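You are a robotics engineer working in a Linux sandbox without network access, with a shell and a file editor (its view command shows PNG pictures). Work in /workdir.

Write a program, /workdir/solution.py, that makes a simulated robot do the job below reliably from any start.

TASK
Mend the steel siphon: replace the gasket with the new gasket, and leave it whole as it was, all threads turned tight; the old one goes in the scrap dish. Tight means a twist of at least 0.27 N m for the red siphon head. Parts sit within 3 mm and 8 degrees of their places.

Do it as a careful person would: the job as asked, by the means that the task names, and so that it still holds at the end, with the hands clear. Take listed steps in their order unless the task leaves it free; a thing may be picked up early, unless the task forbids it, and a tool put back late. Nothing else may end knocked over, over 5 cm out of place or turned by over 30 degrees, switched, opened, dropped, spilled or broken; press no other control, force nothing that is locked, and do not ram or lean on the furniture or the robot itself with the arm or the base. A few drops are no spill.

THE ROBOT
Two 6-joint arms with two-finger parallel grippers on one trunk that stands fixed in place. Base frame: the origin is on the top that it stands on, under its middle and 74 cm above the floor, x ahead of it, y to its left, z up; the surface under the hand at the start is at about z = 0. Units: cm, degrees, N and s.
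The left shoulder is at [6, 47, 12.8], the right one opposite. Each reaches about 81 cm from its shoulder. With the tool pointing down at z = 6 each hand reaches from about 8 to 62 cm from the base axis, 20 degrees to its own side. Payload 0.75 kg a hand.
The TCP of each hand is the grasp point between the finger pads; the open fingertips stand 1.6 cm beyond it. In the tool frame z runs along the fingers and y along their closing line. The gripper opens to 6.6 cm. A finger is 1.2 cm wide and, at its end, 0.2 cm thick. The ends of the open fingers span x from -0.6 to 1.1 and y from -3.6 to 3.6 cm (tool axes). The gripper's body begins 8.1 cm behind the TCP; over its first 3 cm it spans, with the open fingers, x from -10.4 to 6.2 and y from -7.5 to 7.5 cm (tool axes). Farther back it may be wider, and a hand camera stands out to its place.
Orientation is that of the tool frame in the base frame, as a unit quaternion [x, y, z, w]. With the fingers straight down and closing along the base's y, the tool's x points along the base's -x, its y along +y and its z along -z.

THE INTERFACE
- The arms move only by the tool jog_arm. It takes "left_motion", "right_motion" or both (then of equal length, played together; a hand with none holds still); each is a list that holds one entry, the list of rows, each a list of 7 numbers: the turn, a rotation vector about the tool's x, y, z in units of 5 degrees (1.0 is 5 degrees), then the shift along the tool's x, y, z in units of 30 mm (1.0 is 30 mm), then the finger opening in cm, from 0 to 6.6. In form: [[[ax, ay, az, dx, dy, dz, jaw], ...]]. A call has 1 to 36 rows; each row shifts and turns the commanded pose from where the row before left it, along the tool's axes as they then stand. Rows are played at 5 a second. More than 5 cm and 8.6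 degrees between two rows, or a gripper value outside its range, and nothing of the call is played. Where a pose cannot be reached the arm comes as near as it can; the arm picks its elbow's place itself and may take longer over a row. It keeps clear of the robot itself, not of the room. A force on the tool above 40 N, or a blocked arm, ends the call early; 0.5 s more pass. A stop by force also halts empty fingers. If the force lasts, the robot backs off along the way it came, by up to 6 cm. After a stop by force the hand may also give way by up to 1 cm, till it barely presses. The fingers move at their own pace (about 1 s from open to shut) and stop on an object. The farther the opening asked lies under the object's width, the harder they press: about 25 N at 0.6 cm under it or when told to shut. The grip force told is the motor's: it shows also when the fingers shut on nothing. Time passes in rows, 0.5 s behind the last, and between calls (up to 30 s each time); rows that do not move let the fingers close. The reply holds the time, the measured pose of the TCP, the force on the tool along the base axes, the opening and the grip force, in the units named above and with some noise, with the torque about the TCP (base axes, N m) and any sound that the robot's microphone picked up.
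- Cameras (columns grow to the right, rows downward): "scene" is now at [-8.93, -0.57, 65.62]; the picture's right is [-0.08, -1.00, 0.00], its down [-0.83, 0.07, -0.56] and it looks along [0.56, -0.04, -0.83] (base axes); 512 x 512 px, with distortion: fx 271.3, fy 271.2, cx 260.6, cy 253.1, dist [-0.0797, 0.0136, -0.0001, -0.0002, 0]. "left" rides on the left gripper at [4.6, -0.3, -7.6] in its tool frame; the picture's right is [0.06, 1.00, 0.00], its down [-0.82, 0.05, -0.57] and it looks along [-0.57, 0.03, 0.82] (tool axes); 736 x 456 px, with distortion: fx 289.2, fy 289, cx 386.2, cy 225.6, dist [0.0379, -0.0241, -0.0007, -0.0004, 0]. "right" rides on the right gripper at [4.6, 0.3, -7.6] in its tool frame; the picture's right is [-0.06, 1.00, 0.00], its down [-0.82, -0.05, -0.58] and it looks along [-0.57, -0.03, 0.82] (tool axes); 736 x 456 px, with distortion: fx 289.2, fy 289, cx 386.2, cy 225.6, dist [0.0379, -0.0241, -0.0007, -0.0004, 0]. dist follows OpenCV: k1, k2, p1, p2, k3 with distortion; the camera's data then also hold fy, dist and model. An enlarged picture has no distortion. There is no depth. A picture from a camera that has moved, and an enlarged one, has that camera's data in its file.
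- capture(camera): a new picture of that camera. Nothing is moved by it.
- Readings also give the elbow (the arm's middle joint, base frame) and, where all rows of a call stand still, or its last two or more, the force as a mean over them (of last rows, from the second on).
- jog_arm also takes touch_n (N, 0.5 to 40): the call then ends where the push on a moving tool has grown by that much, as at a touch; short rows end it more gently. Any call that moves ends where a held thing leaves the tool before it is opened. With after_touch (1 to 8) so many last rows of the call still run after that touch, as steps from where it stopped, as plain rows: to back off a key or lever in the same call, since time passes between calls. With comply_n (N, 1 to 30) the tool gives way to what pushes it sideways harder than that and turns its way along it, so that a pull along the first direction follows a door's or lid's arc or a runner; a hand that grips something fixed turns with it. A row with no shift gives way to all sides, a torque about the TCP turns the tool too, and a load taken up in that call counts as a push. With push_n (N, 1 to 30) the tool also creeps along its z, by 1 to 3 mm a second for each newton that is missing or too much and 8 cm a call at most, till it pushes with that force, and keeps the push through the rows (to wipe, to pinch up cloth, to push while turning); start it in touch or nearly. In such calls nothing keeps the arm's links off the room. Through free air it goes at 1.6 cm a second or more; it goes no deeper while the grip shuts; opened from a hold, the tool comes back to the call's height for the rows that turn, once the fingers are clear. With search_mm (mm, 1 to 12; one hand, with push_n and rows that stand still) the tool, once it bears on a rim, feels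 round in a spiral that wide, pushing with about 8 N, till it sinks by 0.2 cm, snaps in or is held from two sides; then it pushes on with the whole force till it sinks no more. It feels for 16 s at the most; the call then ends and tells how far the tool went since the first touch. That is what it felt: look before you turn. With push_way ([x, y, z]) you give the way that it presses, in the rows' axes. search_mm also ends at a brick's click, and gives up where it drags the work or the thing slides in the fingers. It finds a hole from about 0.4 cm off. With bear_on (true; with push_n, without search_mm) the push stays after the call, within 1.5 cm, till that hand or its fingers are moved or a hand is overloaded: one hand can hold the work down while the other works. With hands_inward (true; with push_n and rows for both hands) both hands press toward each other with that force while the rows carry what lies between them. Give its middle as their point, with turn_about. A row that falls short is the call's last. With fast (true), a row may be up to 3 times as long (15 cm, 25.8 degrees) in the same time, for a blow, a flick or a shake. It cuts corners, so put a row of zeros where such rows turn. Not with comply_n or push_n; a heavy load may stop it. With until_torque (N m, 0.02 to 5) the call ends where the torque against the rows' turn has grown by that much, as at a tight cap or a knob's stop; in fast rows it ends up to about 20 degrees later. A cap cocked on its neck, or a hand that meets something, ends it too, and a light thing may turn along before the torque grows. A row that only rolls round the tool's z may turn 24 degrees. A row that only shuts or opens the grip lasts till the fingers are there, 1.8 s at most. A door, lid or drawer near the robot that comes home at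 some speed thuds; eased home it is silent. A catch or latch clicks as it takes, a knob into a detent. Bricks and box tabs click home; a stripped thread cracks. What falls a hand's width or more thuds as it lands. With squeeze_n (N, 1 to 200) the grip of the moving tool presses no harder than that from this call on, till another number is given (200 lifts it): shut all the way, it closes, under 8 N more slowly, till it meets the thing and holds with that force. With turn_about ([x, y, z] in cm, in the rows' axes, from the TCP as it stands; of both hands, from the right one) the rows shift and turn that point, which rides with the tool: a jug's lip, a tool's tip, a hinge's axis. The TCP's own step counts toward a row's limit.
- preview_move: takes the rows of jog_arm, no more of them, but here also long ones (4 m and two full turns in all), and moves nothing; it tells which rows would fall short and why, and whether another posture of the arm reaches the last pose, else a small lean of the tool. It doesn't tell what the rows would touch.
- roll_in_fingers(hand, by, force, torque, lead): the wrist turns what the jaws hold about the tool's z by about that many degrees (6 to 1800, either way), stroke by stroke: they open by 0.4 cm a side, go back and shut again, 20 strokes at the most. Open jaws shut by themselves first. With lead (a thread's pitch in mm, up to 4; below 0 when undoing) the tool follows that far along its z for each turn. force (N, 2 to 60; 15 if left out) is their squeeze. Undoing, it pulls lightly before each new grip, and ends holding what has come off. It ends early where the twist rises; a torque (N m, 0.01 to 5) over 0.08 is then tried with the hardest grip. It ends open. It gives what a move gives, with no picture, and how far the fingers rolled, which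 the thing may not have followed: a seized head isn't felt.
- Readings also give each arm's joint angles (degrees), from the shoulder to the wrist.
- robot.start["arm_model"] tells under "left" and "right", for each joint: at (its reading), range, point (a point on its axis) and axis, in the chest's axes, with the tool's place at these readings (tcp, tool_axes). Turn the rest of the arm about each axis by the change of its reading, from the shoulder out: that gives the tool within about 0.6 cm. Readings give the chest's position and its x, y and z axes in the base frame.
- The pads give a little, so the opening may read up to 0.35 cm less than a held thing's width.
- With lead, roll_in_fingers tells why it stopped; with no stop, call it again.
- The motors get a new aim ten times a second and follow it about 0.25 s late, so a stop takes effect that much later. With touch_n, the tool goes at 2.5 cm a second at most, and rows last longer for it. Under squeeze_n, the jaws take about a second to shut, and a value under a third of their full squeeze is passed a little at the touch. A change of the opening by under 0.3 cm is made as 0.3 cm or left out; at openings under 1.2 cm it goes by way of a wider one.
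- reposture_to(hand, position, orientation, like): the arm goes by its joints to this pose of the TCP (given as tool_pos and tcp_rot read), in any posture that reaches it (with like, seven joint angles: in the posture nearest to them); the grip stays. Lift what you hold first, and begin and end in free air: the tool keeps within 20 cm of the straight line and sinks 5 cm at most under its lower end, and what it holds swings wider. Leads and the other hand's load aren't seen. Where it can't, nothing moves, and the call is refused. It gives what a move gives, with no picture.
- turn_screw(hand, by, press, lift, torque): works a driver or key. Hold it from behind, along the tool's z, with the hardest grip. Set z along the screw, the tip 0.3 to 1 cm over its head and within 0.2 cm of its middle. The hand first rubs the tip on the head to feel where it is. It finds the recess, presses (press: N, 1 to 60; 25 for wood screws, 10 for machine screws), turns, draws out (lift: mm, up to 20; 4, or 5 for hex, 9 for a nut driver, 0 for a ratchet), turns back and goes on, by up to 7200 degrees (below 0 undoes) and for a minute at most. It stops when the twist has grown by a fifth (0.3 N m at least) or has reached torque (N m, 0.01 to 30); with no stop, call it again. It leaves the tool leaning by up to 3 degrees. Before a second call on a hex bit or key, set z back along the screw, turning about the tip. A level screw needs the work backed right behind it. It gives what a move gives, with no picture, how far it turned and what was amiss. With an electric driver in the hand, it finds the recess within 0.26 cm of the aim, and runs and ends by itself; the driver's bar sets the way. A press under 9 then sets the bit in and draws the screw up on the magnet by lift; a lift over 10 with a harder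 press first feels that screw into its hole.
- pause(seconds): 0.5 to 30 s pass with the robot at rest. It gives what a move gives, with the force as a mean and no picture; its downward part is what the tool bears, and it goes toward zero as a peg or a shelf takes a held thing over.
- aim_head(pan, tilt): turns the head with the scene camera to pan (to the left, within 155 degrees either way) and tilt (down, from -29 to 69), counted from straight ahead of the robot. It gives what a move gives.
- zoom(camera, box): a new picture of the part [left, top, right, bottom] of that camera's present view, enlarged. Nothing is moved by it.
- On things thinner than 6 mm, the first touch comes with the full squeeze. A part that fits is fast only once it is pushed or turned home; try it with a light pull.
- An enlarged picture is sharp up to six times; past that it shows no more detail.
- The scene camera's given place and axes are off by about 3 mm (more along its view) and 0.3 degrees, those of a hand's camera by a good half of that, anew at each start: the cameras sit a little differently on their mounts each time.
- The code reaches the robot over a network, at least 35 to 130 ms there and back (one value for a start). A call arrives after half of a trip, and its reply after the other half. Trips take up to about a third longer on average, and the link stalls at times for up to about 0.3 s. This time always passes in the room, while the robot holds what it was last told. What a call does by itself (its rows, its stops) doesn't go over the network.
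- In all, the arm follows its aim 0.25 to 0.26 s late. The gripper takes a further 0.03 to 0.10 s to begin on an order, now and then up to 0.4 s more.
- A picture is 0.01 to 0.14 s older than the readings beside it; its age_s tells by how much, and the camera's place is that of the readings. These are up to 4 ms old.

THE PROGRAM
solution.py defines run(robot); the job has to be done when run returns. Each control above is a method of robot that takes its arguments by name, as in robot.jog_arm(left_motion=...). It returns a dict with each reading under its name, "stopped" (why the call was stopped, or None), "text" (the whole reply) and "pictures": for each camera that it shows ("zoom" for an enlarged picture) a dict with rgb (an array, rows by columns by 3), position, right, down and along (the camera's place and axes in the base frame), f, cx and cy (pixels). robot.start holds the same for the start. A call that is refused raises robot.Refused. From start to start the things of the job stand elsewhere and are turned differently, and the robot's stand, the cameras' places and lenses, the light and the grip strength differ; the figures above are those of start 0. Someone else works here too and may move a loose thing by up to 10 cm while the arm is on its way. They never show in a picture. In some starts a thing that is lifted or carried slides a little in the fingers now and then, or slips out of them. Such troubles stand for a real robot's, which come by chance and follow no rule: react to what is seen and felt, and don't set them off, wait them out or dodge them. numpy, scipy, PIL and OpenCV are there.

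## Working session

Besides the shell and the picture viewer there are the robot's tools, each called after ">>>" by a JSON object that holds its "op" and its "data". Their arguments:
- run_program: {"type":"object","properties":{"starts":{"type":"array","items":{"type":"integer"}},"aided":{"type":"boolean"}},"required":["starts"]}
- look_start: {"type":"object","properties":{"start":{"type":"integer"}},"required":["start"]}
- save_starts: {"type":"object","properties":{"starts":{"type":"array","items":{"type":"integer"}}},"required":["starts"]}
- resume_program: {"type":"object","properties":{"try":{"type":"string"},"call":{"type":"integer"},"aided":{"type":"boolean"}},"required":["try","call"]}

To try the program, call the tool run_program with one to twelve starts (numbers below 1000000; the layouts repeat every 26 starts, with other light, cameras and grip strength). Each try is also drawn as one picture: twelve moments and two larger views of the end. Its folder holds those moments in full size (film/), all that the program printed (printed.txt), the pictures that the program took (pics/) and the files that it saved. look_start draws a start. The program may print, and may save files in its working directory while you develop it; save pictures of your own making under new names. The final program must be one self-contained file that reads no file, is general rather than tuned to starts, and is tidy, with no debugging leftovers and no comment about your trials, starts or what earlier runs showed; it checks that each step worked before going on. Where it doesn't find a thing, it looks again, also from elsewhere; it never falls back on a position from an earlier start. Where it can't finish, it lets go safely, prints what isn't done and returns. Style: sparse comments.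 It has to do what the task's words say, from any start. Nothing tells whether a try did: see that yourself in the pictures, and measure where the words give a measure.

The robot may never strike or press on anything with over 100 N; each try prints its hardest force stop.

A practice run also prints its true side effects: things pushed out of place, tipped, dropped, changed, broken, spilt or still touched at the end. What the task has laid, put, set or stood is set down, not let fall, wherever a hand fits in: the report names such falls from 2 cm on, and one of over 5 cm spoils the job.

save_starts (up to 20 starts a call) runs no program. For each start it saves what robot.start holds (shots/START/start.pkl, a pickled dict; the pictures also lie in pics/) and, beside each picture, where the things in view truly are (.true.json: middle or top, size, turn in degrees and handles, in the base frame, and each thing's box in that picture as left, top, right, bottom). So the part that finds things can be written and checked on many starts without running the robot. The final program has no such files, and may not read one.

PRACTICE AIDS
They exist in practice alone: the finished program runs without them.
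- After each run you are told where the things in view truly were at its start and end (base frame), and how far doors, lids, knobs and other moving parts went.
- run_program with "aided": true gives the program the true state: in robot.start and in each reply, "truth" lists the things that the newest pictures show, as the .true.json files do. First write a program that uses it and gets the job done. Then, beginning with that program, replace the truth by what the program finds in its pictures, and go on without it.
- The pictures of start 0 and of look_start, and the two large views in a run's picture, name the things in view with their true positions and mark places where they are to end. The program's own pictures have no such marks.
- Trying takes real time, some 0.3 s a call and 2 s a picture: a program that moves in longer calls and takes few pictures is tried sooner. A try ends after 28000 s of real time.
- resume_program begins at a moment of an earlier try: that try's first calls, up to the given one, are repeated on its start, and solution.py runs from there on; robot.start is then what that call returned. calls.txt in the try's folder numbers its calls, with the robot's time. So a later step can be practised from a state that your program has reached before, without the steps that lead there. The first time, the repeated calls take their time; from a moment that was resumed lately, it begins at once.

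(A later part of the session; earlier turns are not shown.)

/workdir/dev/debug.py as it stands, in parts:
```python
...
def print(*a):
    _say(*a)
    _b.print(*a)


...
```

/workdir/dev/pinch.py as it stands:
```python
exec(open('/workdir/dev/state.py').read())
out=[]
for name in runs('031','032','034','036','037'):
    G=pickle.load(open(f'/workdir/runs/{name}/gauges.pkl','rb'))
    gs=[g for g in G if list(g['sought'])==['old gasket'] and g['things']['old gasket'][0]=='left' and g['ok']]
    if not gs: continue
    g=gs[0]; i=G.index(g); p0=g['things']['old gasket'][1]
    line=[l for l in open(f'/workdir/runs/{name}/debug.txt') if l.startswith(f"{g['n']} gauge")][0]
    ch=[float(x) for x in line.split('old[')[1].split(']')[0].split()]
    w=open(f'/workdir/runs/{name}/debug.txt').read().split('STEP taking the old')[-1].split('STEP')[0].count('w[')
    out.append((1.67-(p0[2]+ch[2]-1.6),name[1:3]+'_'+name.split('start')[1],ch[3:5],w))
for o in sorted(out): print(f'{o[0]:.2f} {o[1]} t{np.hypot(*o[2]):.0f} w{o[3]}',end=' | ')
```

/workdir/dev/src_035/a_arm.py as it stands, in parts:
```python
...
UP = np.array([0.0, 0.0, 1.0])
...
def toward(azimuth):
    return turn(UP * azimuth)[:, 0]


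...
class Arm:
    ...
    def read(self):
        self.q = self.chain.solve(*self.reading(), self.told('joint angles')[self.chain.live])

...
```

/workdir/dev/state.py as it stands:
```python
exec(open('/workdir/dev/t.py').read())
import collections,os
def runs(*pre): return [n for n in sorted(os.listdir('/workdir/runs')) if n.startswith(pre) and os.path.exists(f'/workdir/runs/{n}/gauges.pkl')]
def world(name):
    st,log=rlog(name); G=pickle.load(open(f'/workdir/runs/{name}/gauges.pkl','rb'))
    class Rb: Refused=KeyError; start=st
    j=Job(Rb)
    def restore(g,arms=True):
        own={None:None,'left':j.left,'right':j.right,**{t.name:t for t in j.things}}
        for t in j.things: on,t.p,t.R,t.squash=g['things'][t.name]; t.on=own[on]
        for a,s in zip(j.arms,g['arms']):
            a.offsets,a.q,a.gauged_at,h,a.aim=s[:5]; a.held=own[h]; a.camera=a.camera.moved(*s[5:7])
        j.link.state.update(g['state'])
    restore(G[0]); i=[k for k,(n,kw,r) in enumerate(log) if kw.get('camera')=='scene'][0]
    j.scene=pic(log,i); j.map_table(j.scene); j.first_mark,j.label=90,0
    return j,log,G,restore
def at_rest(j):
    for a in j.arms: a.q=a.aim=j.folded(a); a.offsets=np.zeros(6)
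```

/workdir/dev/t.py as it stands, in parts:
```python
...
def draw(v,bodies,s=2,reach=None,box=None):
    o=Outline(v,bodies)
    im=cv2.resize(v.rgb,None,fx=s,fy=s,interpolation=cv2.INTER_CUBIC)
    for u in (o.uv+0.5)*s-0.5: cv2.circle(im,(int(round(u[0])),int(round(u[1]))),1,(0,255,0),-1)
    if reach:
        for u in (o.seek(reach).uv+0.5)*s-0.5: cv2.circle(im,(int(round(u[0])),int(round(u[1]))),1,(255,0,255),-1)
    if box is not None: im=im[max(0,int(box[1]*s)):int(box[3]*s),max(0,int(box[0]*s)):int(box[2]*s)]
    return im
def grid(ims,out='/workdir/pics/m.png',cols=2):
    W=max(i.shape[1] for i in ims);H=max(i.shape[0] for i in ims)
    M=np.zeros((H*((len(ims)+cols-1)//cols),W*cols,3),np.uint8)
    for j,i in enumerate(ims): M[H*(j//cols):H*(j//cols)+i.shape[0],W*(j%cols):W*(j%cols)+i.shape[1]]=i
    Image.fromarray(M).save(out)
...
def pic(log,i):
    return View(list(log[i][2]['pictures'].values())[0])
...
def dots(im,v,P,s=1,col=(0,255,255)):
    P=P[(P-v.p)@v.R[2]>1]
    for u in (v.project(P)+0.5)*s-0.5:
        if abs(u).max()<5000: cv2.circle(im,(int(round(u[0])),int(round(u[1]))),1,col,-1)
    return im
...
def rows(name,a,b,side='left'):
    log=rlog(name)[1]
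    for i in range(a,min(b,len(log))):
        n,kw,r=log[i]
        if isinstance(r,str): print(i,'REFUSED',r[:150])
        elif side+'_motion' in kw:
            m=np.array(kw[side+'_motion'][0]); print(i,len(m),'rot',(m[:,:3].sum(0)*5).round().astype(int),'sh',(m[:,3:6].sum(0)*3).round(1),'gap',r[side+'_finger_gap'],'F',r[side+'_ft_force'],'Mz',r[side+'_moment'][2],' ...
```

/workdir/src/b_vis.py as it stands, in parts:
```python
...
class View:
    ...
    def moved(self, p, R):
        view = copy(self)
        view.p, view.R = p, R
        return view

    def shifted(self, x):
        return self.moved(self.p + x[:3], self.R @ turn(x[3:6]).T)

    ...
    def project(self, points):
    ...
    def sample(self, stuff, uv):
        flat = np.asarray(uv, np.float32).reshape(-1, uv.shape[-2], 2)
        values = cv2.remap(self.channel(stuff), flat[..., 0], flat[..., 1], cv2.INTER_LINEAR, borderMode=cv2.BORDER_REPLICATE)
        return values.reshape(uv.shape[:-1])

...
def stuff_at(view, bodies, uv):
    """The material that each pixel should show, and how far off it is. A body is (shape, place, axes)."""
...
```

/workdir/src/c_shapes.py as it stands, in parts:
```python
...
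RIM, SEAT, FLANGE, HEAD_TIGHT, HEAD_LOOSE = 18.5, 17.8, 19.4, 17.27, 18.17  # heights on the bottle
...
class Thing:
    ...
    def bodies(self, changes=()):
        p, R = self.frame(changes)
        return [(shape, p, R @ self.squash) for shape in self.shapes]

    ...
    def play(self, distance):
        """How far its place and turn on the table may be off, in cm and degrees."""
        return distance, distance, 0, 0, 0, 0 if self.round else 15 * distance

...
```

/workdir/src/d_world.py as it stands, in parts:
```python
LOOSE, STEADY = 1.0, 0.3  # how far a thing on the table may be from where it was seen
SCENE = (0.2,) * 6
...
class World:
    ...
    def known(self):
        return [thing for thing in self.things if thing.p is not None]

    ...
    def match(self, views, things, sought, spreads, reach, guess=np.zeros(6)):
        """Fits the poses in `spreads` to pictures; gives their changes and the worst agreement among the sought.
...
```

```bash
cd /workdir; export OMP_NUM_THREADS=1; sed -n '/STEP taking the old/,$p' runs/037_start82/debug.txt | cut -c1-220 | head -70; cat runs/037_start82/printed.txt | head -30; python3 -c "
exec(open('dev/t.py').read()); rows('037_start82',245,285)"
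```

```text
232 STEP taking the old gasket out 331 07:38:37
233 plan left [20.46 10.37 20.25] [68.  7. 86. -0. 87. -7.] tilt 0 0.1s
242 gauge 0.76 bottle[.04 -.01 0 0 0 0] left[-.11 -.01 .24 -.15 -.64 .06] old[0 0 .07 0 0 0]
245 gauge 0.79 bottle[-.07 .04 0 0 0 0] left[-.03 .01 .04 .12 -.33 -.02] old[0 0 .12 0 0 0]
251 shut old gasket 3.07 17.6 err [.03 -.12 .15] [.21 -.08 .04]
w[-1 0.09] w[-1 0.12] w[-5 0.14] w[-3 0.20] w[-5 0.30] w[-0 0.39] w[-2 0.46] w[-2 0.72] While taking the old gasket out: the old gasket slipped out of the left hand.
278 STEP taking the old gasket out 401 07:41:22
281 STEP fitting the new gasket 401 07:41:30
282 plan left [29.73 18.27  2.32] [ 45.  21. 104.  12.  66.  39.] tilt 15 0.4s
290 gauge 0.72 bottle[0 -.07 0 0 0 0] new[.29 .47 0 0 0 0] left[.19 .13 -.26 -.63 .67 1.39]
292 gauge 0.72 bottle[-.03 -.02 0 0 0 0] new[-.03 -.01 0 0 0 0] left[-.01 .02 .01 -.03 -.06 -.04]
298 shut new gasket 3.07 16.0 err [-.12 .01 -.01] [0 -.12 .01]
299 plan left [20.97 10.5  21.84] [ 62.  13.  76.  11. 101.  48.] tilt 15 0.1s
307 gauge 0.72 bottle[-.19 .14 0 0 0 0] left[.22 .17 .12 .10 .06 -.83] new[0 .04 -.06 -1.45 -1.12 0]
314 gauge 0.79 bottle[-.03 -.02 0 0 0 0] left[-.02 .03 .03 -.03 .01 .02] new[.02 .02 -.04 -1.24 .25 0]
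w[21 0.95] 323 plan left [20.2  10.47 20.6 ] [69.  6. 86. -0. 87. -6.] tilt 0 0.1s
331 gaugeFAIL 0.0 bottle[0 0 0 0 0 0] left[-.01 -.22 -.18 .35 -.54 -.10] new[0 0 0 0 0 0]
While fitting the new gasket: the new gasket did not show as expected.
338 STEP fitting the new gasket 473 07:44:46
338 plan left [20.2  10.47 20.6 ] [69.  6. 86. -0. 87. -6.] tilt 0 0.1s
344 gaugeFAIL 0.0 bottle[0 0 0 0 0 0] left[-.29 -.56 -.10 .27 -.22 -.64] new[0 0 0 0 0 0]
While fitting the new gasket: the new gasket did not show as expected.
351 STEP fitting the new gasket 490 07:45:19
351 plan left [20.2  10.47 20.6 ] [69.  6. 86. -0. 87. -6.] tilt 0 0.1s
358 gaugeFAIL 0.0 bottle[0 0 0 0 0 0] left[-.18 -.56 -.07 .60 -.10 .06] new[0 0 0 0 0 0]
While fitting the new gasket: the new gasket did not show as expected.
365 STEP fitting the new gasket 508 07:45:58
365 plan left [20.2  10.47 20.6 ] [69.  6. 86. -0. 87. -6.] tilt 0 0.1s
370 gaugeFAIL 0.0 bottle[.02 0 0 0 0 0] left[-.26 -.51 -.07 .26 -.32 -.61] new[0 0 0 0 0 0]
While fitting the new gasket: the new gasket did not show as expected.
377 STEP fitting the new gasket 524 07:46:36
377 plan left [20.2  10.47 20.6 ] [69.  6. 86. -0. 87. -6.] tilt 0 0.1s
385 gaugeFAIL 0.0 bottle[0 0 0 0 0 0] left[-.17 -.53 -.08 .61 -.16 .10] new[0 0 0 0 0 0]
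While fitting the new gasket: the new gasket did not show as expected.
392 STEP fitting the new gasket 543 07:47:17
392 plan left [20.2  10.47 20.6 ] [69.  6. 86. -0. 87. -6.] tilt 0 0.1s
396 gaugeFAIL 0.0 bottle[0 0 0 0 0 0] left[-.19 -.61 -.10 .68 0 .16] new[0 0 0 0 0 0]
While fitting the new gasket: the new gasket did not show as expected.
411 gaugeFAIL 0.12 bottle[-.18 .04 0 0 0 0] right[.17 -.20 .13 -.30 .76 .76] dip[-.02 0 0 0 .24 .09] new[-.02 0 -.08 0 0 0]
423 gaugeFAIL 0.1 bottle[-.13 .05 0 0 0 0] right[.29 -.28 .15 -.40 .77 .56] dip[-.01 0 -.02 0 .33 .07] new[-.01 0 -.10 0 0 0]
435 gaugeFAIL 0.04 bottle[.02 .08 0 0 0 0] right[-.02 .03 .25 .69 .15 -.83] dip[-.03 0 .02 0 .28 .09] new[-.01 0 0 0 0 0]
Not done: fitting the new gasket, putting the dip tube back, putting the head on, tightening the head, putting the old gasket in the dish.
While taking the old gasket out: the old gasket slipped out of the left hand.
While fitting the new gasket: the new gasket did not show as expected.
While fitting the new gasket: the new gasket did not show as expected.
While fitting the new gasket: the new gasket did not show as expected.
While fitting the new gasket: the new gasket did not show as expected.
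While fitting the new gasket: the new gasket did not show as expected.
While fitting the new gasket: the new gasket did not show as expected.
Not done: fitting the new gasket, putting the dip tube back, putting the head on, tightening the head, putting the old gasket in the dish.
245 3 rot [ 0 -1  0] sh [ 0.3 -0.2  1.8] gap 6.6 F [2.5, -5.9, 2.9] Mz -0.05 p [20.35, 9.48, 20.56] 
246 1 rot [0 0 0] sh [-0.  -0.2  0. ] gap 6.6 F [3.4, -6.9, 3.3] Mz 0.02 p [20.26, 9.47, 20.43] 
247 1 rot [0 0 0] sh [-0.3  0.1 -0.1] gap 6.6 F [-1.5, 5.9, -3.0] Mz 0.06 p [20.24, 9.51, 20.43] 
248 1 rot [0 0 0] sh [ 0.   0.  -0.2] gap 6.6 F [-2.5, 7.1, -3.2] Mz 0.04 p [20.26, 9.43, 20.74] 
249 1 rot [0 1 0] sh [0.2 0.  0.5] gap 6.6 F [2.9, -3.2, 2.5] Mz 0.02 p [20.3, 9.37, 20.67] 
250 2 rot [0 0 0] sh [0. 0. 0.] gap 3.07 F [3.2, -2.9, 4.2] Mz 0.03 p [20.48, 9.41, 20.56] 
251 2 rot [0 0 0] sh [-0.1 -0.  -0.3] gap 3.01 F [1.5, -0.4, 0.1] Mz 0.04 p [20.48, 9.41, 20.56] 
252 13 rot [0 0 0] sh [ 0. -0. -0.] gap 3.01 F [0.7, 0.2, -0.8] Mz -0.22 p [20.2, 9.44, 20.6] 
253 2 rot [0 0 0] sh [-0.1 -0.  -0.3] gap 3.01 F [0.6, 1.7, -3.0] Mz -0.18 p [20.2, 9.44, 20.6] 
254 12 rot [0 0 0] sh [ 0. -0. -0.] gap 3.01 F [1.6, -0.8, -1.1] Mz -0.25 p [20.17, 9.4, 20.63] 
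255 2 rot [0 0 0] sh [-0.1 -0.  -0.3] gap 3.01 F [2.1, -1.9, -2.4] Mz -0.19 p [20.18, 9.39, 20.63] 
256 12 rot [0 0 0] sh [ 0. -0. -0.] gap 3.01 F [1.6, 0.4, -5.0] Mz -0.18 p [20.16, 9.37, 20.66] 
257 2 rot [0 0 0] sh [0. 0. 0.] gap 2.98 F [2.1, -0.8, -3.5] Mz -0.14 p [20.16, 9.37, 20.66] 
258 12 rot [0 0 0] sh [ 0. -0. -0.] gap 2.98 F [0.9, -1.1, -2.6] Mz -0.2 p [20.12, 9.34, 20.72] 
259 2 rot [0 0 0] sh [-0.  -0.  -0.2] gap 3.01 F [0.3, -1.0, -2.5] Mz -0.15 p [20.11, 9.33, 20.73] 
260 12 rot [0 0 0] sh [ 0. -0. -0.] gap 3.01 F [0.0, 1.0, -4.6] Mz -0.17 p [20.15, 9.31, 20.82] 
261 2 rot [0 0 0] sh [0. 0. 0.] gap 3.01 F [0.5, 2.2, -6.7] Mz -0.16 p [20.15, 9.31, 20.82] 
262 12 rot [0 0 0] sh [ 0. -0. -0.] gap 3.01 F [1.8, -4.0, -0.3] Mz -0.19 p [20.21, 9.3, 20.91] 
263 2 rot [0 0 0] sh [-0.1 -0.  -0.3] gap 3.01 F [1.9, -1.9, -4.5] Mz -0.13 p [20.21, 9.3, 20.91] 
264 12 rot [0 0 0] sh [ 0. -0. -0.] gap 3.01 F [1.2, -3.2, -1.5] Mz -0.11 p [20.17, 9.26, 20.98] 
265 2 rot [0 0 0] sh [-0.1 -0.  -0.3] gap 3.01 F [-0.4, 3.3, -7.5] Mz -0.05 p [20.17, 9.26, 21.0] 
266 12 rot [0 0 0] sh [ 0. -0. -0.] gap 3.01 F [1.7, -2.6, -1.5] Mz -0.08 p [20.18, 9.17, 21.25] 
267 2 rot [ 0 -1  0] sh [-0.1 -0.  -0.5] gap 3.01 F [0.7, -0.2, -3.7] Mz -0.03 p [20.17, 9.15, 21.73] 
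268 12 rot [0 0 0] sh [ 0. -0. -0.] gap 0.0 F [-0.5, 3.0, -1.8] Mz -0.08 p [20.25, 9.1, 21.93] STOP
269 2 rot [0 0 0] sh [0. 0. 0.] gap 6.6 F [1.0, -3.5, 2.7] Mz 0.0 p [20.17, 9.01, 21.94] 
270 4 rot [-1 -1  0] sh [-0.3  0.  -4.7] gap 6.6 F [-2.0, 8.0, -4.4] Mz -0.06 p [20.1, 9.4, 26.66] 
271 6 rot [0 0 0] sh [-0.4  0.  -5.1] gap 6.6 F [-2.8, 8.2, -6.6] Mz -0.04 p [20.15, 9.49, 31.74] 
275 1 rot [0 0 0] sh [0. 0. 0.] gap 6.6 F [-0.2, 1.7, -1.7] Mz 0.01 p [20.14, 9.49, 31.82] 
276 16 rot [ -5   3 -91] sh [21.3 35.  -4.4] gap 6.6 F [5.8, -0.1, 4.3] Mz -0.09 p [30.84, 46.28, 34.27] 
277 1 rot [0 0 0] sh [0. 0. 0.] gap 6.6 F [4.9, -0.8, 4.3] Mz -0.06 p [30.82, 46.28, 34.25] 
282 2 rot [0 0 0] sh [0. 0. 0.] gap 5.21 F [3.9, -0.5, 3.6] Mz -0.07 p [30.69, 46.33, 34.21] 
283 1 rot [0 0 0] sh [0. 0. 0.] gap 5.21 F [3.0, -0.8, 4.4] Mz -0.08 p [30.68, 46.34, 34.21] 
284 9 rot [ 0 17  0] sh [  0.6 -28.9   5.9] gap 5.21 F [-6.8, 6.9, -7.0] Mz -0.04 p [31.34, 17.5, 30.73] 
```

```bash
cd /workdir; cat dev/mock.py; cat dev/debug.py; cat dev/harness.py; cat dev/record.py; cat dev/sub.py
```

```text
"""Kinematic mock with an ideal 'vision', to exercise the Python paths: python3 dev/mock.py start [fail probability] [seed]"""
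import sys,pickle,os,random,json
import numpy as np
start=int(sys.argv[1]); PF=float(sys.argv[2]) if len(sys.argv)>2 else 0; random.seed(int(sys.argv[3]) if len(sys.argv)>3 else 0)
text=open('/workdir/solution.py').read()
cut=text.index('import time as _time') if 'import time as _time' in text else len(text)
ns={}; exec(compile(text[:cut],'solution.py','exec'),ns); globals().update({k:v for k,v in ns.items() if k[0]!='_'})
os.makedirs('/tmp/mock',exist_ok=True); os.chdir('/tmp/mock')
S=pickle.load(open(f'/workdir/shots/{start}/start.pkl','rb'))
J={}
_init=Job.__init__
def init(self,r): _init(self,r); J['j']=self
Job.__init__=init
Arm.lead=lambda s,q: np.zeros(6)
Arm.calibrate_camera=lambda s: None
real_match=World.match; phase={'real':True}
def match(self,views,things,sought,spreads,reach,*a):
    if phase['real']: return real_match(self,views,things,sought,spreads,reach,*a)
    for t in sought: assert t in things,t.name
    for t in things: t.bodies({o:np.zeros(6) for o in spreads})
    return {o:np.zeros(6) for o in spreads},(0.2 if random.random()<PF else 0.9)
World.match=match
_map=World.map_table
def mp(self,v): _map(self,v); phase['real']=False
World.map_table=mp
def label(self): return 180.0
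World.label_heading=label
World.align_scene=lambda s: None
World.bottle_lifted=lambda s: random.random()<PF
_blobs=View.blobs
View.blobs=lambda s,*a: _blobs(s,*a) if phase['real'] else [J['j'].dish.p+9*(random.random()<PF)]
_spot=World.spot
def spot(self,thing,view):
    if phase['real']: return _spot(self,thing,view)
    if thing.p is None:
        if J.setdefault(thing.name,random.random()<0.5): return False
        thing.put(None,[14+random.random()*3,-3 if thing is self.old else 20,0])
    return random.random()>(0.5 if thing.on else PF)
World.spot=spot
class Rb:
    class Refused(Exception): pass
    start=S; clock=0; n=0
    def __init__(s):
        s.ch={a:Chain(S['arm_model'][a],np.array(S['chest position'],float)) for a in ('left','right')}
        s.cmd={a:(np.array(S[a+'_tool_pos'],float),Rotation.from_quat(S[a+'_tcp_rot']).as_matrix()) for a in s.ch}
        s.q={a:s.ch[a].solve(*s.cmd[a],np.array(S[a+'_joint angles'])[s.ch[a].live]) for a in s.ch}
        s.gap={a:6.6 for a in s.ch}; s.cam={a:View(S['pictures'][a]).seen_from(*s.cmd[a]) for a in s.ch}
    def reply(s,stopped=None):
        r={'stopped':stopped,'text':'','clock':s.clock}; j=J['j']
        for a,c in s.ch.items():
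            p,R=c.pose(s.q[a]); q=np.zeros(7); q[c.live]=s.q[a]
            tw=0.15+max(0,(30-j.undone)*0.014) if j.mark is not None else 0
            r.update({a+'_tool_pos':p,a+'_tcp_rot':Rotation.from_matrix(R).as_quat(),a+'_joint angles':q,a+'_finger_gap':s.gap[a],a+'_moment':[0,0,tw],a+'_gripper_force':0,a+'_ft_force':[0,0,0]})
        return r
    def jog_arm(s,left_motion=None,right_motion=None,**k):
        a='left' if left_motion else 'right'; rows=(left_motion or right_motion)[0]; j=J['j']; arm=j.left if a=='left' else j.right
        assert 1<=len(rows)<=36; s.clock+=0.2*len(rows)+0.6; s.n+=1
        for r in rows:
            lim=3 if k.get('fast') else 1
            assert norm(r[:3])*5<=8.6*lim and norm(r[3:6])*3<=5*lim and 0<=r[6]<=6.6,r
            p,R=s.cmd[a]; p,R=s.cmd[a]=p+R@np.array(r[3:6])*3,R@turn(np.array(r[:3])*5)
            if arm.held and arm.load.any() and arm.held is j.old: p=p+UP
            if arm.held:
                floor=arm.held.rest_z if hasattr(arm.held,'rest_z') else 0
                if arm.held is j.tube: floor=FLANGE
                p=p+UP*max(0,floor-(p+R@arm.held.p)[2])
            s.q[a]=s.ch[a].solve(p,R,s.q[a])
            if norm(s.ch[a].pose(s.q[a])[0]-p)>0.5: print('UNREACHED',a,p)
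            if r[6]>0: s.gap[a]=r[6]
            elif s.gap[a]>0.5 and not arm.held and s.prev.get(a,1)>0:
                t=min(j.known(),key=lambda t: norm(t.at+UP*(4 if t is j.head else 1)-p)+99*(t.width==0)); s.gap[a]=t.width if random.random()>PF else 0
            s.prev[a]=r[6]
        if arm.held and random.random()<PF/float(os.environ.get('SL',10)): s.gap[a]=0; return s.reply('left the tool')
        if random.random()<PF/30: s.cmd[a]=s.ch[a].pose(s.q[a]); return s.reply('force')
        return s.reply()
    prev={}
    def reposture_to(s,hand,position,orientation,like):
        s.cmd[hand]=np.array(position),Rotation.from_quat(orientation).as_matrix(); s.q[hand]=s.ch[hand].solve(*s.cmd[hand],np.array(like)[s.ch[hand].live]); s.clock+=2
        return s.reply()
    def aim_head(s,**k): return s.reply()
    def pause(s,**k): return s.reply()
    def capture(s,camera,box=None):
        d=dict(S['pictures'][camera])
        if camera!='scene':
            v=s.cam[camera].carried(*s.ch[camera].pose(s.q[camera])); d.update(position=v.p,right=v.R[0],down=v.R[1],along=v.R[2])
        if box is not None: assert 0<=box[0]<box[2]<=d['rgb'].shape[1] and 0<=box[1]<box[3]<=d['rgb'].shape[0],box
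        return {'pictures':{camera:d,'zoom':d}}
    zoom=capture
if cut<len(text): exec(compile('\n'*text[:cut].count('\n')+text[cut:],'solution.py','exec'),ns)
r=Rb(); ns['run'](r); print('clock',round(r.clock),'jogs',r.n,[a.held and a.held.name for a in J['j'].arms])


import time as _time, builtins as _b
_out = open('debug.txt', 'w')
_say = lambda *a, **k: _b.print(*a, **k, file=_out, flush=True)


def print(*a):
    _say(*a)
    _b.print(*a)


np.set_printoptions(precision=2, suppress=True, linewidth=250)
_N = lambda w: len(w.link.robot.log)
_gauge, _plan, _shut, _turn = World.gauge, World.plan, Job.shut, Job.turn_head
_match = World.match
_last = {}
_f = lambda c: '[' + ' '.join(f'{x:.2f}'.replace('0.', '.', int(abs(x) < 0.995)) if abs(x) > 0.005 else '0' for x in c) + ']'


def _m(self, *a):
    r = _match(self, *a)
    _last['n'] = _last.get('n', 0) + 1
    if r[1] > _last.get('r', (0, -1))[1]:
        _last['r'] = r
    return r


def _g(self, views, sought, *a, **k):
    ok = 'FAIL'
    _last.clear()
    try:
        _gauge(self, views, sought, *a, **k)
        ok = ''
    finally:
        ch, ag = _last['r']
        nm = lambda o: getattr(o, 'name', getattr(o, 'side', 'scene')).split()[0]
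        _say(_N(self), 'gauge' + '*' * (_last['n'] > 1) + ok, round(float(ag), 2), *[nm(o) + _f(c) for o, c in ch.items() if o in sought or o in self.arms or o is self.bottle])
        ims = []
        for v in views:
            placed = v.arm.placed(v) if v.arm else v.shifted(ch[v])
            bodies = [b for t in self.known() for b in t.bodies()] + [b for arm in self.arms if arm is not v.arm for b in arm.bodies(arm.q + arm.offsets, arm.gap)]
            im = np.ascontiguousarray(v.rgb).copy()
            for u in Outline(placed, bodies).uv:
                cv2.circle(im, (int(round(u[0] * 16)), int(round(u[1] * 16))), 14, (0, 255, 0), -1, shift=4)
            ims.append(cv2.resize(im, None, fx=456 / im.shape[0], fy=456 / im.shape[0]))
        cv2.imwrite(f'g{_N(self):04d}{ok}.jpg', np.hstack(ims)[..., ::-1])


def _p(self, arm, poses, *a, **k):
    t = _time.process_time()
    try:
        q = _plan(self, arm, poses, *a, **k)
    except Miss:
        _say(_N(self), 'noplan', arm.side, poses[0][0])
        raise
    if len(poses) > 1:
        _say(_N(self), 'plan', arm.side, arm.chain.pose(q)[0], q.round(), 'tilt', round(np.degrees(np.arccos(-arm.chain.pose(q)[1][2, 2] * .999999))), f'{_time.process_time() - t:.1f}s')
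    return q


def _s(arm, thing, *a):
    e = arm.at - arm.goal[0]
    _shut(arm, thing, *a)
    _say(len(arm.link.robot.log), 'shut', thing.name, arm.gap, arm.told('gripper_force'), 'err', _f(e), _f(arm.at - arm.goal[0]))


def _t(self, d):
    _turn(self, d)
    a = self.left
    if abs(d) > 66 or d > 0:
        _say(_N(self), 'turn', round(d), 'undone', round(self.undone), 'M', a.told('moment')[2], 'err', _f(a.at - a.goal[0]), a.gap)
    else:
        _say(f'{self.undone:.0f}:{a.twist():.2f}', end=' ')


_label, _steps = World.label_heading, Job.steps


def _l(self):
    h = _label(self)
    _say(f'label {h:.0f}', end=' ')
    return h


def _st(self):
    def wrapped(name, f):
        def g():
            _say(_N(self), 'STEP', name, round(self.link.state['clock']), _time.strftime('%H:%M:%S'))
            f()
        return name, g
    return [wrapped(*s) for s in _steps(self)]


_gh = Job.gauge_head


def _h(self, way):
    r = _gh(self, way)
    _say(f'undone {self.undone:.0f}', end=' ')
    return r


Job.gauge_head = _h
_wig = Arm.wiggle


def _w(self, d):
    _wig(self, d)
    _say(f'w[{self.told("ft_force")[2]:.0f} {self.lag():.2f}]', end=' ')


Arm.wiggle = _w
World.label_heading, Job.steps = _l, _st


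World.match, World.gauge, World.plan, Job.shut, Job.turn_head = _m, _g, _p, staticmethod(_s), _t


import pickle as _pickle
_run = run


class _Dev:
    def __init__(self, robot):
        self.robot, self.Refused, self.log, self.old = robot, robot.Refused, [], []
        self.start = robot.start
        if RESUME:
            self.start, old = _pickle.load(open(f'/workdir/runs/{RESUME[0]}/log.pkl', 'rb'))
            self.old = old[:RESUME[1]]

    def count(self):
        return len(self.log)

    def __getattr__(self, name):
        def call(**kw):
            n = len(self.log)
            if n < len(self.old):
                assert self.old[n][0] == name, (n, self.old[n][0], name)
                r = self.old[n][2]
                if n == len(self.old) - 1:
                    print('---- live from here')
            else:
                try:
                    r = getattr(self.robot, name)(**kw)
                except self.Refused as e:
                    r = e.args[0]
            self.log.append((name, kw, r))
            if isinstance(r, str):
                raise self.Refused(r)
            return r
        return call


def run(robot):
    d = _Dev(robot)
    try:
        _run(d)
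    finally:
        _pickle.dump(_GAUGES, open('gauges.pkl', 'wb'))
        _pickle.dump((d.start, d.log), open('log.pkl', 'wb'))


_GAUGES = []
_picture0, _gauge0 = Link.picture, World.gauge


def _pic(self, *a):
    v = _picture0(self, *a)
    v.n = self.robot.count() - 1
    return v


def _rec(self, views, sought, *a, **k):
    nm = lambda o: None if o is None else getattr(o, 'name', None) or o.side
    r = dict(n=self.link.robot.count(), args=(a, k), sought={t.name: s for t, s in sought.items()},
             views=[(v.n, v.p, v.R, v.q, nm(v.arm), v.arm and v.arm.gap) for v in views],
             things={t.name: (nm(t.on), t.p, t.R, t.squash) for t in self.things},
             arms=[(x.offsets, x.q, x.gauged_at, nm(x.held), x.aim, x.camera.p, x.camera.R) for x in self.arms],
             state={k: v for k, v in self.link.state.items() if k not in ('pictures', 'text')}, ok=False)
    _GAUGES.append(r)
    _gauge0(self, views, sought, *a, **k)
    r.update(ok=True, after={t.name: t.frame() for t in self.known()})


Link.picture, World.gauge = _pic, _rec
def sub(p,*pairs):
    s=open(p).read()
    for a,b in pairs:
        if isinstance(a,tuple):
            i=s.index(a[0]); assert s.count(a[0])==1,a; j=s.index(a[1],i+1) if a[1] else len(s); s=s[:i]+b+s[j:]
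        else:
            assert s.count(a)==1,(p,s.count(a),a); s=s.replace(a,b)
    open(p,'w').write(s)
```

```bash
cd /workdir; export OMP_NUM_THREADS=1; grep -h "shut old gasket" runs/03[0-7]*/debug.txt | awk '{print $5}' | sort | uniq -c | tr '\n' ';'; echo; grep -h "shut new gasket" runs/03[0-7]*/debug.txt | awk '{print $5}' | sort | uniq -c | tr '\n' ';'; echo; grep -h "fingers shut to" runs/*/printed.txt | sort | uniq -c; python3 dev/pinch.py
```

```text
      3 3.0;      1 3.01;      1 3.02;      1 3.03;      6 3.04;      3 3.05;      4 3.06;     11 3.07;     18 3.08;      6 3.09;     18 3.1;      9 3.11;     13 3.12;      6 3.13;      8 3.14;     11 3.15;      2 3.16;      6 3.17;      5 3.18;      5 3.19;      2 3.2;      1 3.21;
      2 3.0;      1 3.01;      1 3.02;      1 3.03;      1 3.04;      1 3.05;      2 3.06;      3 3.07;      4 3.08;      1 3.09;      6 3.1;      2 3.11;      5 3.12;      8 3.13;      1 3.14;      8 3.15;      4 3.16;      3 3.17;      2 3.18;      6 3.2;      2 3.21;      2 3.22;      3 3.23;      2 3.25;
      1 While taking the old gasket out: the fingers shut to 3.6 cm, not on the old gasket.
      2 While taking the old gasket out: the fingers shut to 3.7 cm, not on the old gasket.
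0.11 31_25 t7 w6 | 0.19 37_75 t7 w6 | 0.19 31_14 t6 w6 | 0.20 31_28 t9 w8 | 0.28 31_27 t10 w8 | 0.31 34_39 t4 w7 | 0.32 31_31 t4 w5 | 0.33 31_26 t3 w6 | 0.35 37_65 t6 w6 | 0.36 32_35 t8 w5 | 0.37 31_30 t7 w5 | 0.41 34_52 t3 w9 | 0.41 36_66 t4 w9 | 0.42 31_20 t5 w9 | 0.44 36_73 t5 w4 | 0.45 32_41 t7 w4 | 0.48 37_78 t3 w5 | 0.48 31_22 t7 w8 | 0.48 31_5 t4 w8 | 0.48 32_40 t5 w6 | 0.53 36_69 t8 w8 | 0.53 37_77 t4 w8 | 0.54 36_55 t7 w6 | 0.55 36_67 t3 w5 | 0.57 34_45 t5 w8 | 0.59 31_24 t8 w5 | 0.61 32_37 t3 w6 | 0.64 32_38 t6 w4 | 0.65 37_81 t6 w9 | 0.66 32_36 t4 w10 | 0.67 32_32 t7 w3 | 0.68 34_51 t7 w8 | 0.68 36_68 t13 w4 | 0.68 32_42 t3 w11 | 0.69 37_83 t5 w6 | 0.69 32_34 t4 w6 | 0.71 36_65 t8 w8 | 0.71 37_80 t4 w4 | 0.72 36_71 t8 w10 | 0.72 34_48 t2 w7 | 0.73 36_58 t8 w6 | 0.73 32_39 t5 w5 | 0.74 37_74 t5 w10 | 0.74 37_76 t5 w5 | 0.74 37_72 t6 w8 | 0.75 34_46 t6 w6 | 0.75 34_32 t6 w7 | 0.75 34_43 t6 w6 | 0.76 34_50 t7 w5 | 0.78 32_30 t5 w6 | 0.81 36_51 t7 w8 | 0.83 34_49 t6 w10 | 0.84 34_47 t5 w10 | 0.88 32_33 t5 w6 | 0.89 36_70 t7 w9 | 0.89 31_29 t9 w9 | 0.92 37_79 t6 w6 | 1.01 34_44 t6 w8 | 
```

```bash
cd /workdir; export OMP_NUM_THREADS=1; cat > dev/neck.py <<'EOF'
exec(open('/workdir/dev/state.py').read())
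from multiprocessing import Pool
def one(name):
    out=[]
    try: j,log,G,restore=world(name)
    except Exception as e: return out
    for g in G:
        s=list(g['sought']); T=g['things']
        zoom=[v for v in g['views'] if v[4] is None]
        if not zoom or not g['ok']: continue
        if s==['new gasket','bottle']: kind='empty'
        elif s==['new gasket'] and T['new gasket'][0]=='bottle': kind='new'
        elif s==['dip tube','old gasket']: kind='old'
        else: continue
        restore(g); n,p,R=zoom[0][:3]; v=pic(log,n).moved(p,R)
        cover=[b for a in j.arms for b in a.bodies(a.q+a.offsets,a.gap)]+[b for t in j.known() if t.on in j.arms for b in t.bodies()]
        ring=lambda r,c:np.array([c+r*toward(a) for a in range(0,360,15)])
        c=j.bottle.p+UP*RIM
        P=np.vstack([ring(0.9,c),ring(1.6,c)])
        hid=np.mean(stuff_at(v,cover,v.project(P))[0]!='')
        if hid>0.3: continue
        for t in (j.old,j.new):
            if t.on is j.bottle: t.on=t.p=None
        ch,a=j.match([v],j.known(),[j.bottle],{j.bottle:j.bottle.play(LOOSE),v:SCENE},2.0); v=v.shifted(ch[v]); c=c+ch[j.bottle][:3]
        i,o=(v.sample('light',v.project([ring(r,c)]))[0] for r in (0.9,1.6))
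        u=v.project([c])[0]; r=int(3.5*v.f[0]/55)
        im=cv2.resize(cv2.getRectSubPix(draw(v,[],1) if 0 else dots(v.rgb.copy(),v,np.vstack([ring(0.9,c),ring(1.6,c)])),(2*r,2*r),tuple(map(float,u))),(120,120),interpolation=cv2.INTER_CUBIC)
        out.append((kind,name,hid,np.median(i),np.median(o),im))
    return out
with Pool(4) as p: res=[r for o in p.map(one,runs('032','034','036','037')) for r in o]
ims=[]
for kind in ('empty','old','new'):
    rs=sorted([r for r in res if r[0]==kind],key=lambda r:r[3]/r[4])
    print(kind,len(rs),'ratio',np.array([r[3]/r[4] for r in rs]),'inner',np.percentile([r[3] for r in rs],[0,50,100]) if rs else '')
    ims+=[r[5] for r in (rs[:5]+rs[-5:])]
grid(ims,cols=10)
EOF
nproc; time python3 dev/neck.py
```

```text
1
empty 46 ratio [0.09 0.09 0.11 0.11 0.12 0.12 0.13 0.14 0.14 0.14 0.15 0.15 0.15 0.16 0.16 0.16 0.16 0.17 0.17 0.17 0.17 0.17 0.17 0.18 0.18 0.18 0.18 0.19 0.19 0.2  0.2  0.2  0.21 0.21 0.21 0.21 0.21 0.22 0.22
 0.25 0.26 0.26 0.27 0.3  0.33 0.97] inner [0.04 0.11 0.35]
old 47 ratio [0.74 0.88 0.88 0.91 0.92 0.93 0.94 0.95 0.95 0.95 0.95 0.95 0.95 0.95 0.96 0.96 0.96 0.97 0.97 0.97 0.97 0.97 0.97 0.97 0.97 0.97 0.97 0.97 0.97 0.98 0.98 0.98 0.98 0.98 0.98 0.98 0.98 0.98 0.98
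 0.98 0.98 0.98 0.99 0.99 0.99 0.99 1.  ] inner [0.24 0.39 0.48]
new 5 ratio [0.96 0.97 0.97 0.97 0.98] inner [0.38 0.39 0.43]
real	0m23.405s
user	0m39.262s
sys	0m2.516s
```

View /workdir/pics/m.png

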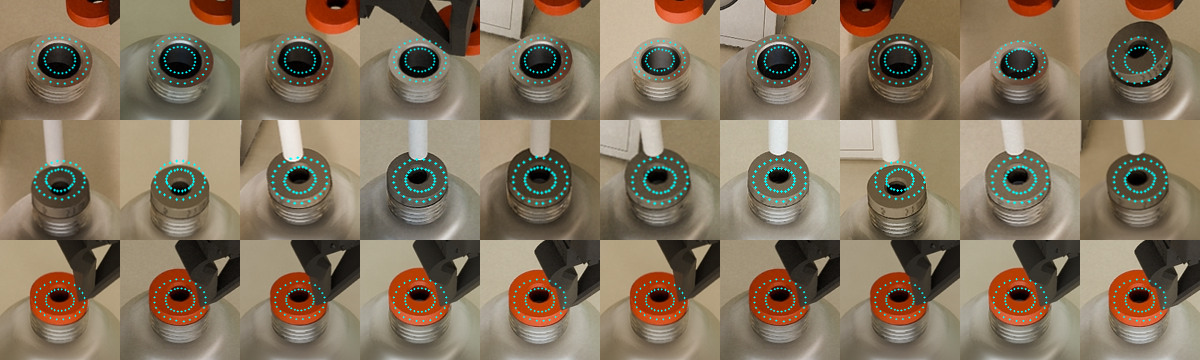

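```bash
cd /workdir; grep -H "While\|Not done" runs/0[23]*/printed.txt | sed 's/runs\///; s/\/printed.txt//' | cut -c1-150 | uniq -c | tail -70
```

```text
      1 029_start23:70:0.46 66:0.70 While tightening the head: the head came tight at the wrong place.
      1 029_start23:Not done: tightening the head, putting the old gasket in the dish.
      4 029_start4:While taking the head off: the head did not show as expected.
      1 029_start4:Not done: taking the head off, lifting the dip tube out, taking the old gasket out, fitting the new gasket, putting the dip tube back, putt
      1 029_start6:label 181 While taking the head off: the left arm stopped: stopped in row 1 (left hand): the force on the tool passed its limit at 40 N (th
      1 029_start6:While putting the head on: the head did not go over the dip tube.
      1 029_start6:70:0.64 While tightening the head: the head came tight at the wrong place.
      1 029_start6:61:0.61 While tightening the head: the head came tight at the wrong place.
      4 029_start6:While putting the old gasket in the dish: the old gasket and the scrap dish did not show as expected.
      1 029_start6:Not done: putting the old gasket in the dish.
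      1 030_start10:While tightening the head: the head is short of its tight place.
      1 030_start11:While tightening the head: the head is short of its tight place.
      1 030_start14:While putting the old gasket in the dish: the old gasket did not show as expected.
      4 030_start14:While putting the old gasket in the dish: the old gasket was not found.
      1 030_start14:Not done: putting the old gasket in the dish.
      1 030_start18:While putting the old gasket in the dish: the scrap dish was not found.
      1 030_start2:While putting the old gasket in the dish: the old gasket did not show as expected.
      4 030_start2:While putting the old gasket in the dish: the old gasket was not found.
      1 030_start2:Not done: putting the old gasket in the dish.
      1 030_start20:While taking the old gasket out: the old gasket did not come out.
      1 030_start3:While tightening the head: the head is short of its tight place.
      1 030_start5:While putting the old gasket in the dish: the old gasket slipped out of the right hand.
      1 030_start5:While putting the old gasket in the dish: the old gasket did not show as expected.
      1 031_start20:While fitting the new gasket: the new gasket did not show as expected.
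      1 031_start27:While tightening the head: the head is short of its tight place.
      5 031_start30:While fitting the new gasket: the left hand cannot get at the new gasket.
      1 031_start30:Not done: fitting the new gasket, putting the dip tube back, putting the head on, tightening the head, putting the old gasket in the dish.
      1 032_start35:While fitting the new gasket: the new gasket did not show as expected.
      1 032_start38:While fitting the new gasket: the new gasket did not show as expected.
      1 032_start38:While putting the old gasket in the dish: the old gasket did not show as expected.
      1 032_start38:While putting the old gasket in the dish: the old gasket is not in the dish.
      3 032_start41:While putting the dip tube back: the dip tube missed the hole.
      1 032_start42:While putting the dip tube back: the dip tube missed the hole.
      1 033_start41:While putting the dip tube back: the dip tube and the new gasket did not show as expected.
      1 034_start32:While tightening the head: the head is short of its tight place.
      1 034_start39:While putting the head on: the head did not go over the dip tube.
      1 034_start43:While taking the old gasket out: the fingers shut to 3.7 cm, not on the old gasket.
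      1 034_start44:While taking the old gasket out: the fingers shut to 3.6 cm, not on the old gasket.
      1 034_start44:While fitting the new gasket: the new gasket did not show as expected.
      1 034_start44:While tightening the head: the head is short of its tight place.
      1 034_start46:While fitting the new gasket: the new gasket did not show as expected.
      1 034_start46:While tightening the head: the head is short of its tight place.
      1 034_start47:While tightening the head: reposture_to was refused: it found no way there; nothing moved.
      2 034_start52:While taking the head off: the bottle did not show as expected.
      1 035_start53:While tightening the head: the head is short of its tight place.
      1 035_start54:While tightening the head: the head is short of its tight place.
      1 035_start55:While putting the head on: the head did not show as expected.
      1 035_start55:While putting the head on: the left arm stopped: stopped in row 9 (left hand): the arm was blocked (hand on the other arm); the commanded 
      4 035_start55:While putting the head on: the bottle did not show as expected.
      1 035_start55:Not done: putting the head on, tightening the head, putting the old gasket in the dish.
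      1 035_start56:While tightening the head: the head is short of its tight place.
      1 035_start57:While tightening the head: the head is short of its tight place.
      1 035_start58:While putting the head on: the head did not show as expected.
      1 035_start63:While tightening the head: the head is short of its tight place.
      1 036_start55:While taking the old gasket out: the fingers shut to 3.7 cm, not on the old gasket.
      1 036_start58:While tightening the head: the head is short of its tight place.
      1 036_start65:While putting the old gasket in the dish: the old gasket did not show as expected.
      5 036_start65:While putting the old gasket in the dish: the old gasket was not found.
      1 036_start65:Not done: putting the old gasket in the dish.
      2 036_start72:While taking the head off: the left arm stopped: stopped in row 12 (left hand): the force on the tool passed its limit at 47 N (the readin
      1 036_start72:While taking the head off: the left arm stopped: stopped in row 12 (left hand): the force on the tool passed its limit at 44 N (the readin
      1 036_start72:While taking the head off: the left arm stopped: stopped in row 12 (left hand): the force on the tool passed its limit at 41 N (the readin
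      1 036_start72:While taking the head off: the left arm stopped: stopped in row 12 (left hand): the force on the tool passed its limit at 43 N (the readin
      1 036_start72:While taking the head off: the left arm stopped: stopped in row 13 (left hand): the force on the tool passed its limit at 40 N (the readin
      1 036_start72:Not done: taking the head off, lifting the dip tube out, taking the old gasket out, fitting the new gasket, putting the dip tube back, put
      1 037_start72:While putting the old gasket in the dish: the old gasket did not show as expected.
      1 037_start74:While putting the head on: the head did not show as expected.
      1 037_start82:While taking the old gasket out: the old gasket slipped out of the left hand.
      6 037_start82:While fitting the new gasket: the new gasket did not show as expected.
      1 037_start82:Not done: fitting the new gasket, putting the dip tube back, putting the head on, tightening the head, putting the old gasket in the dish.
```

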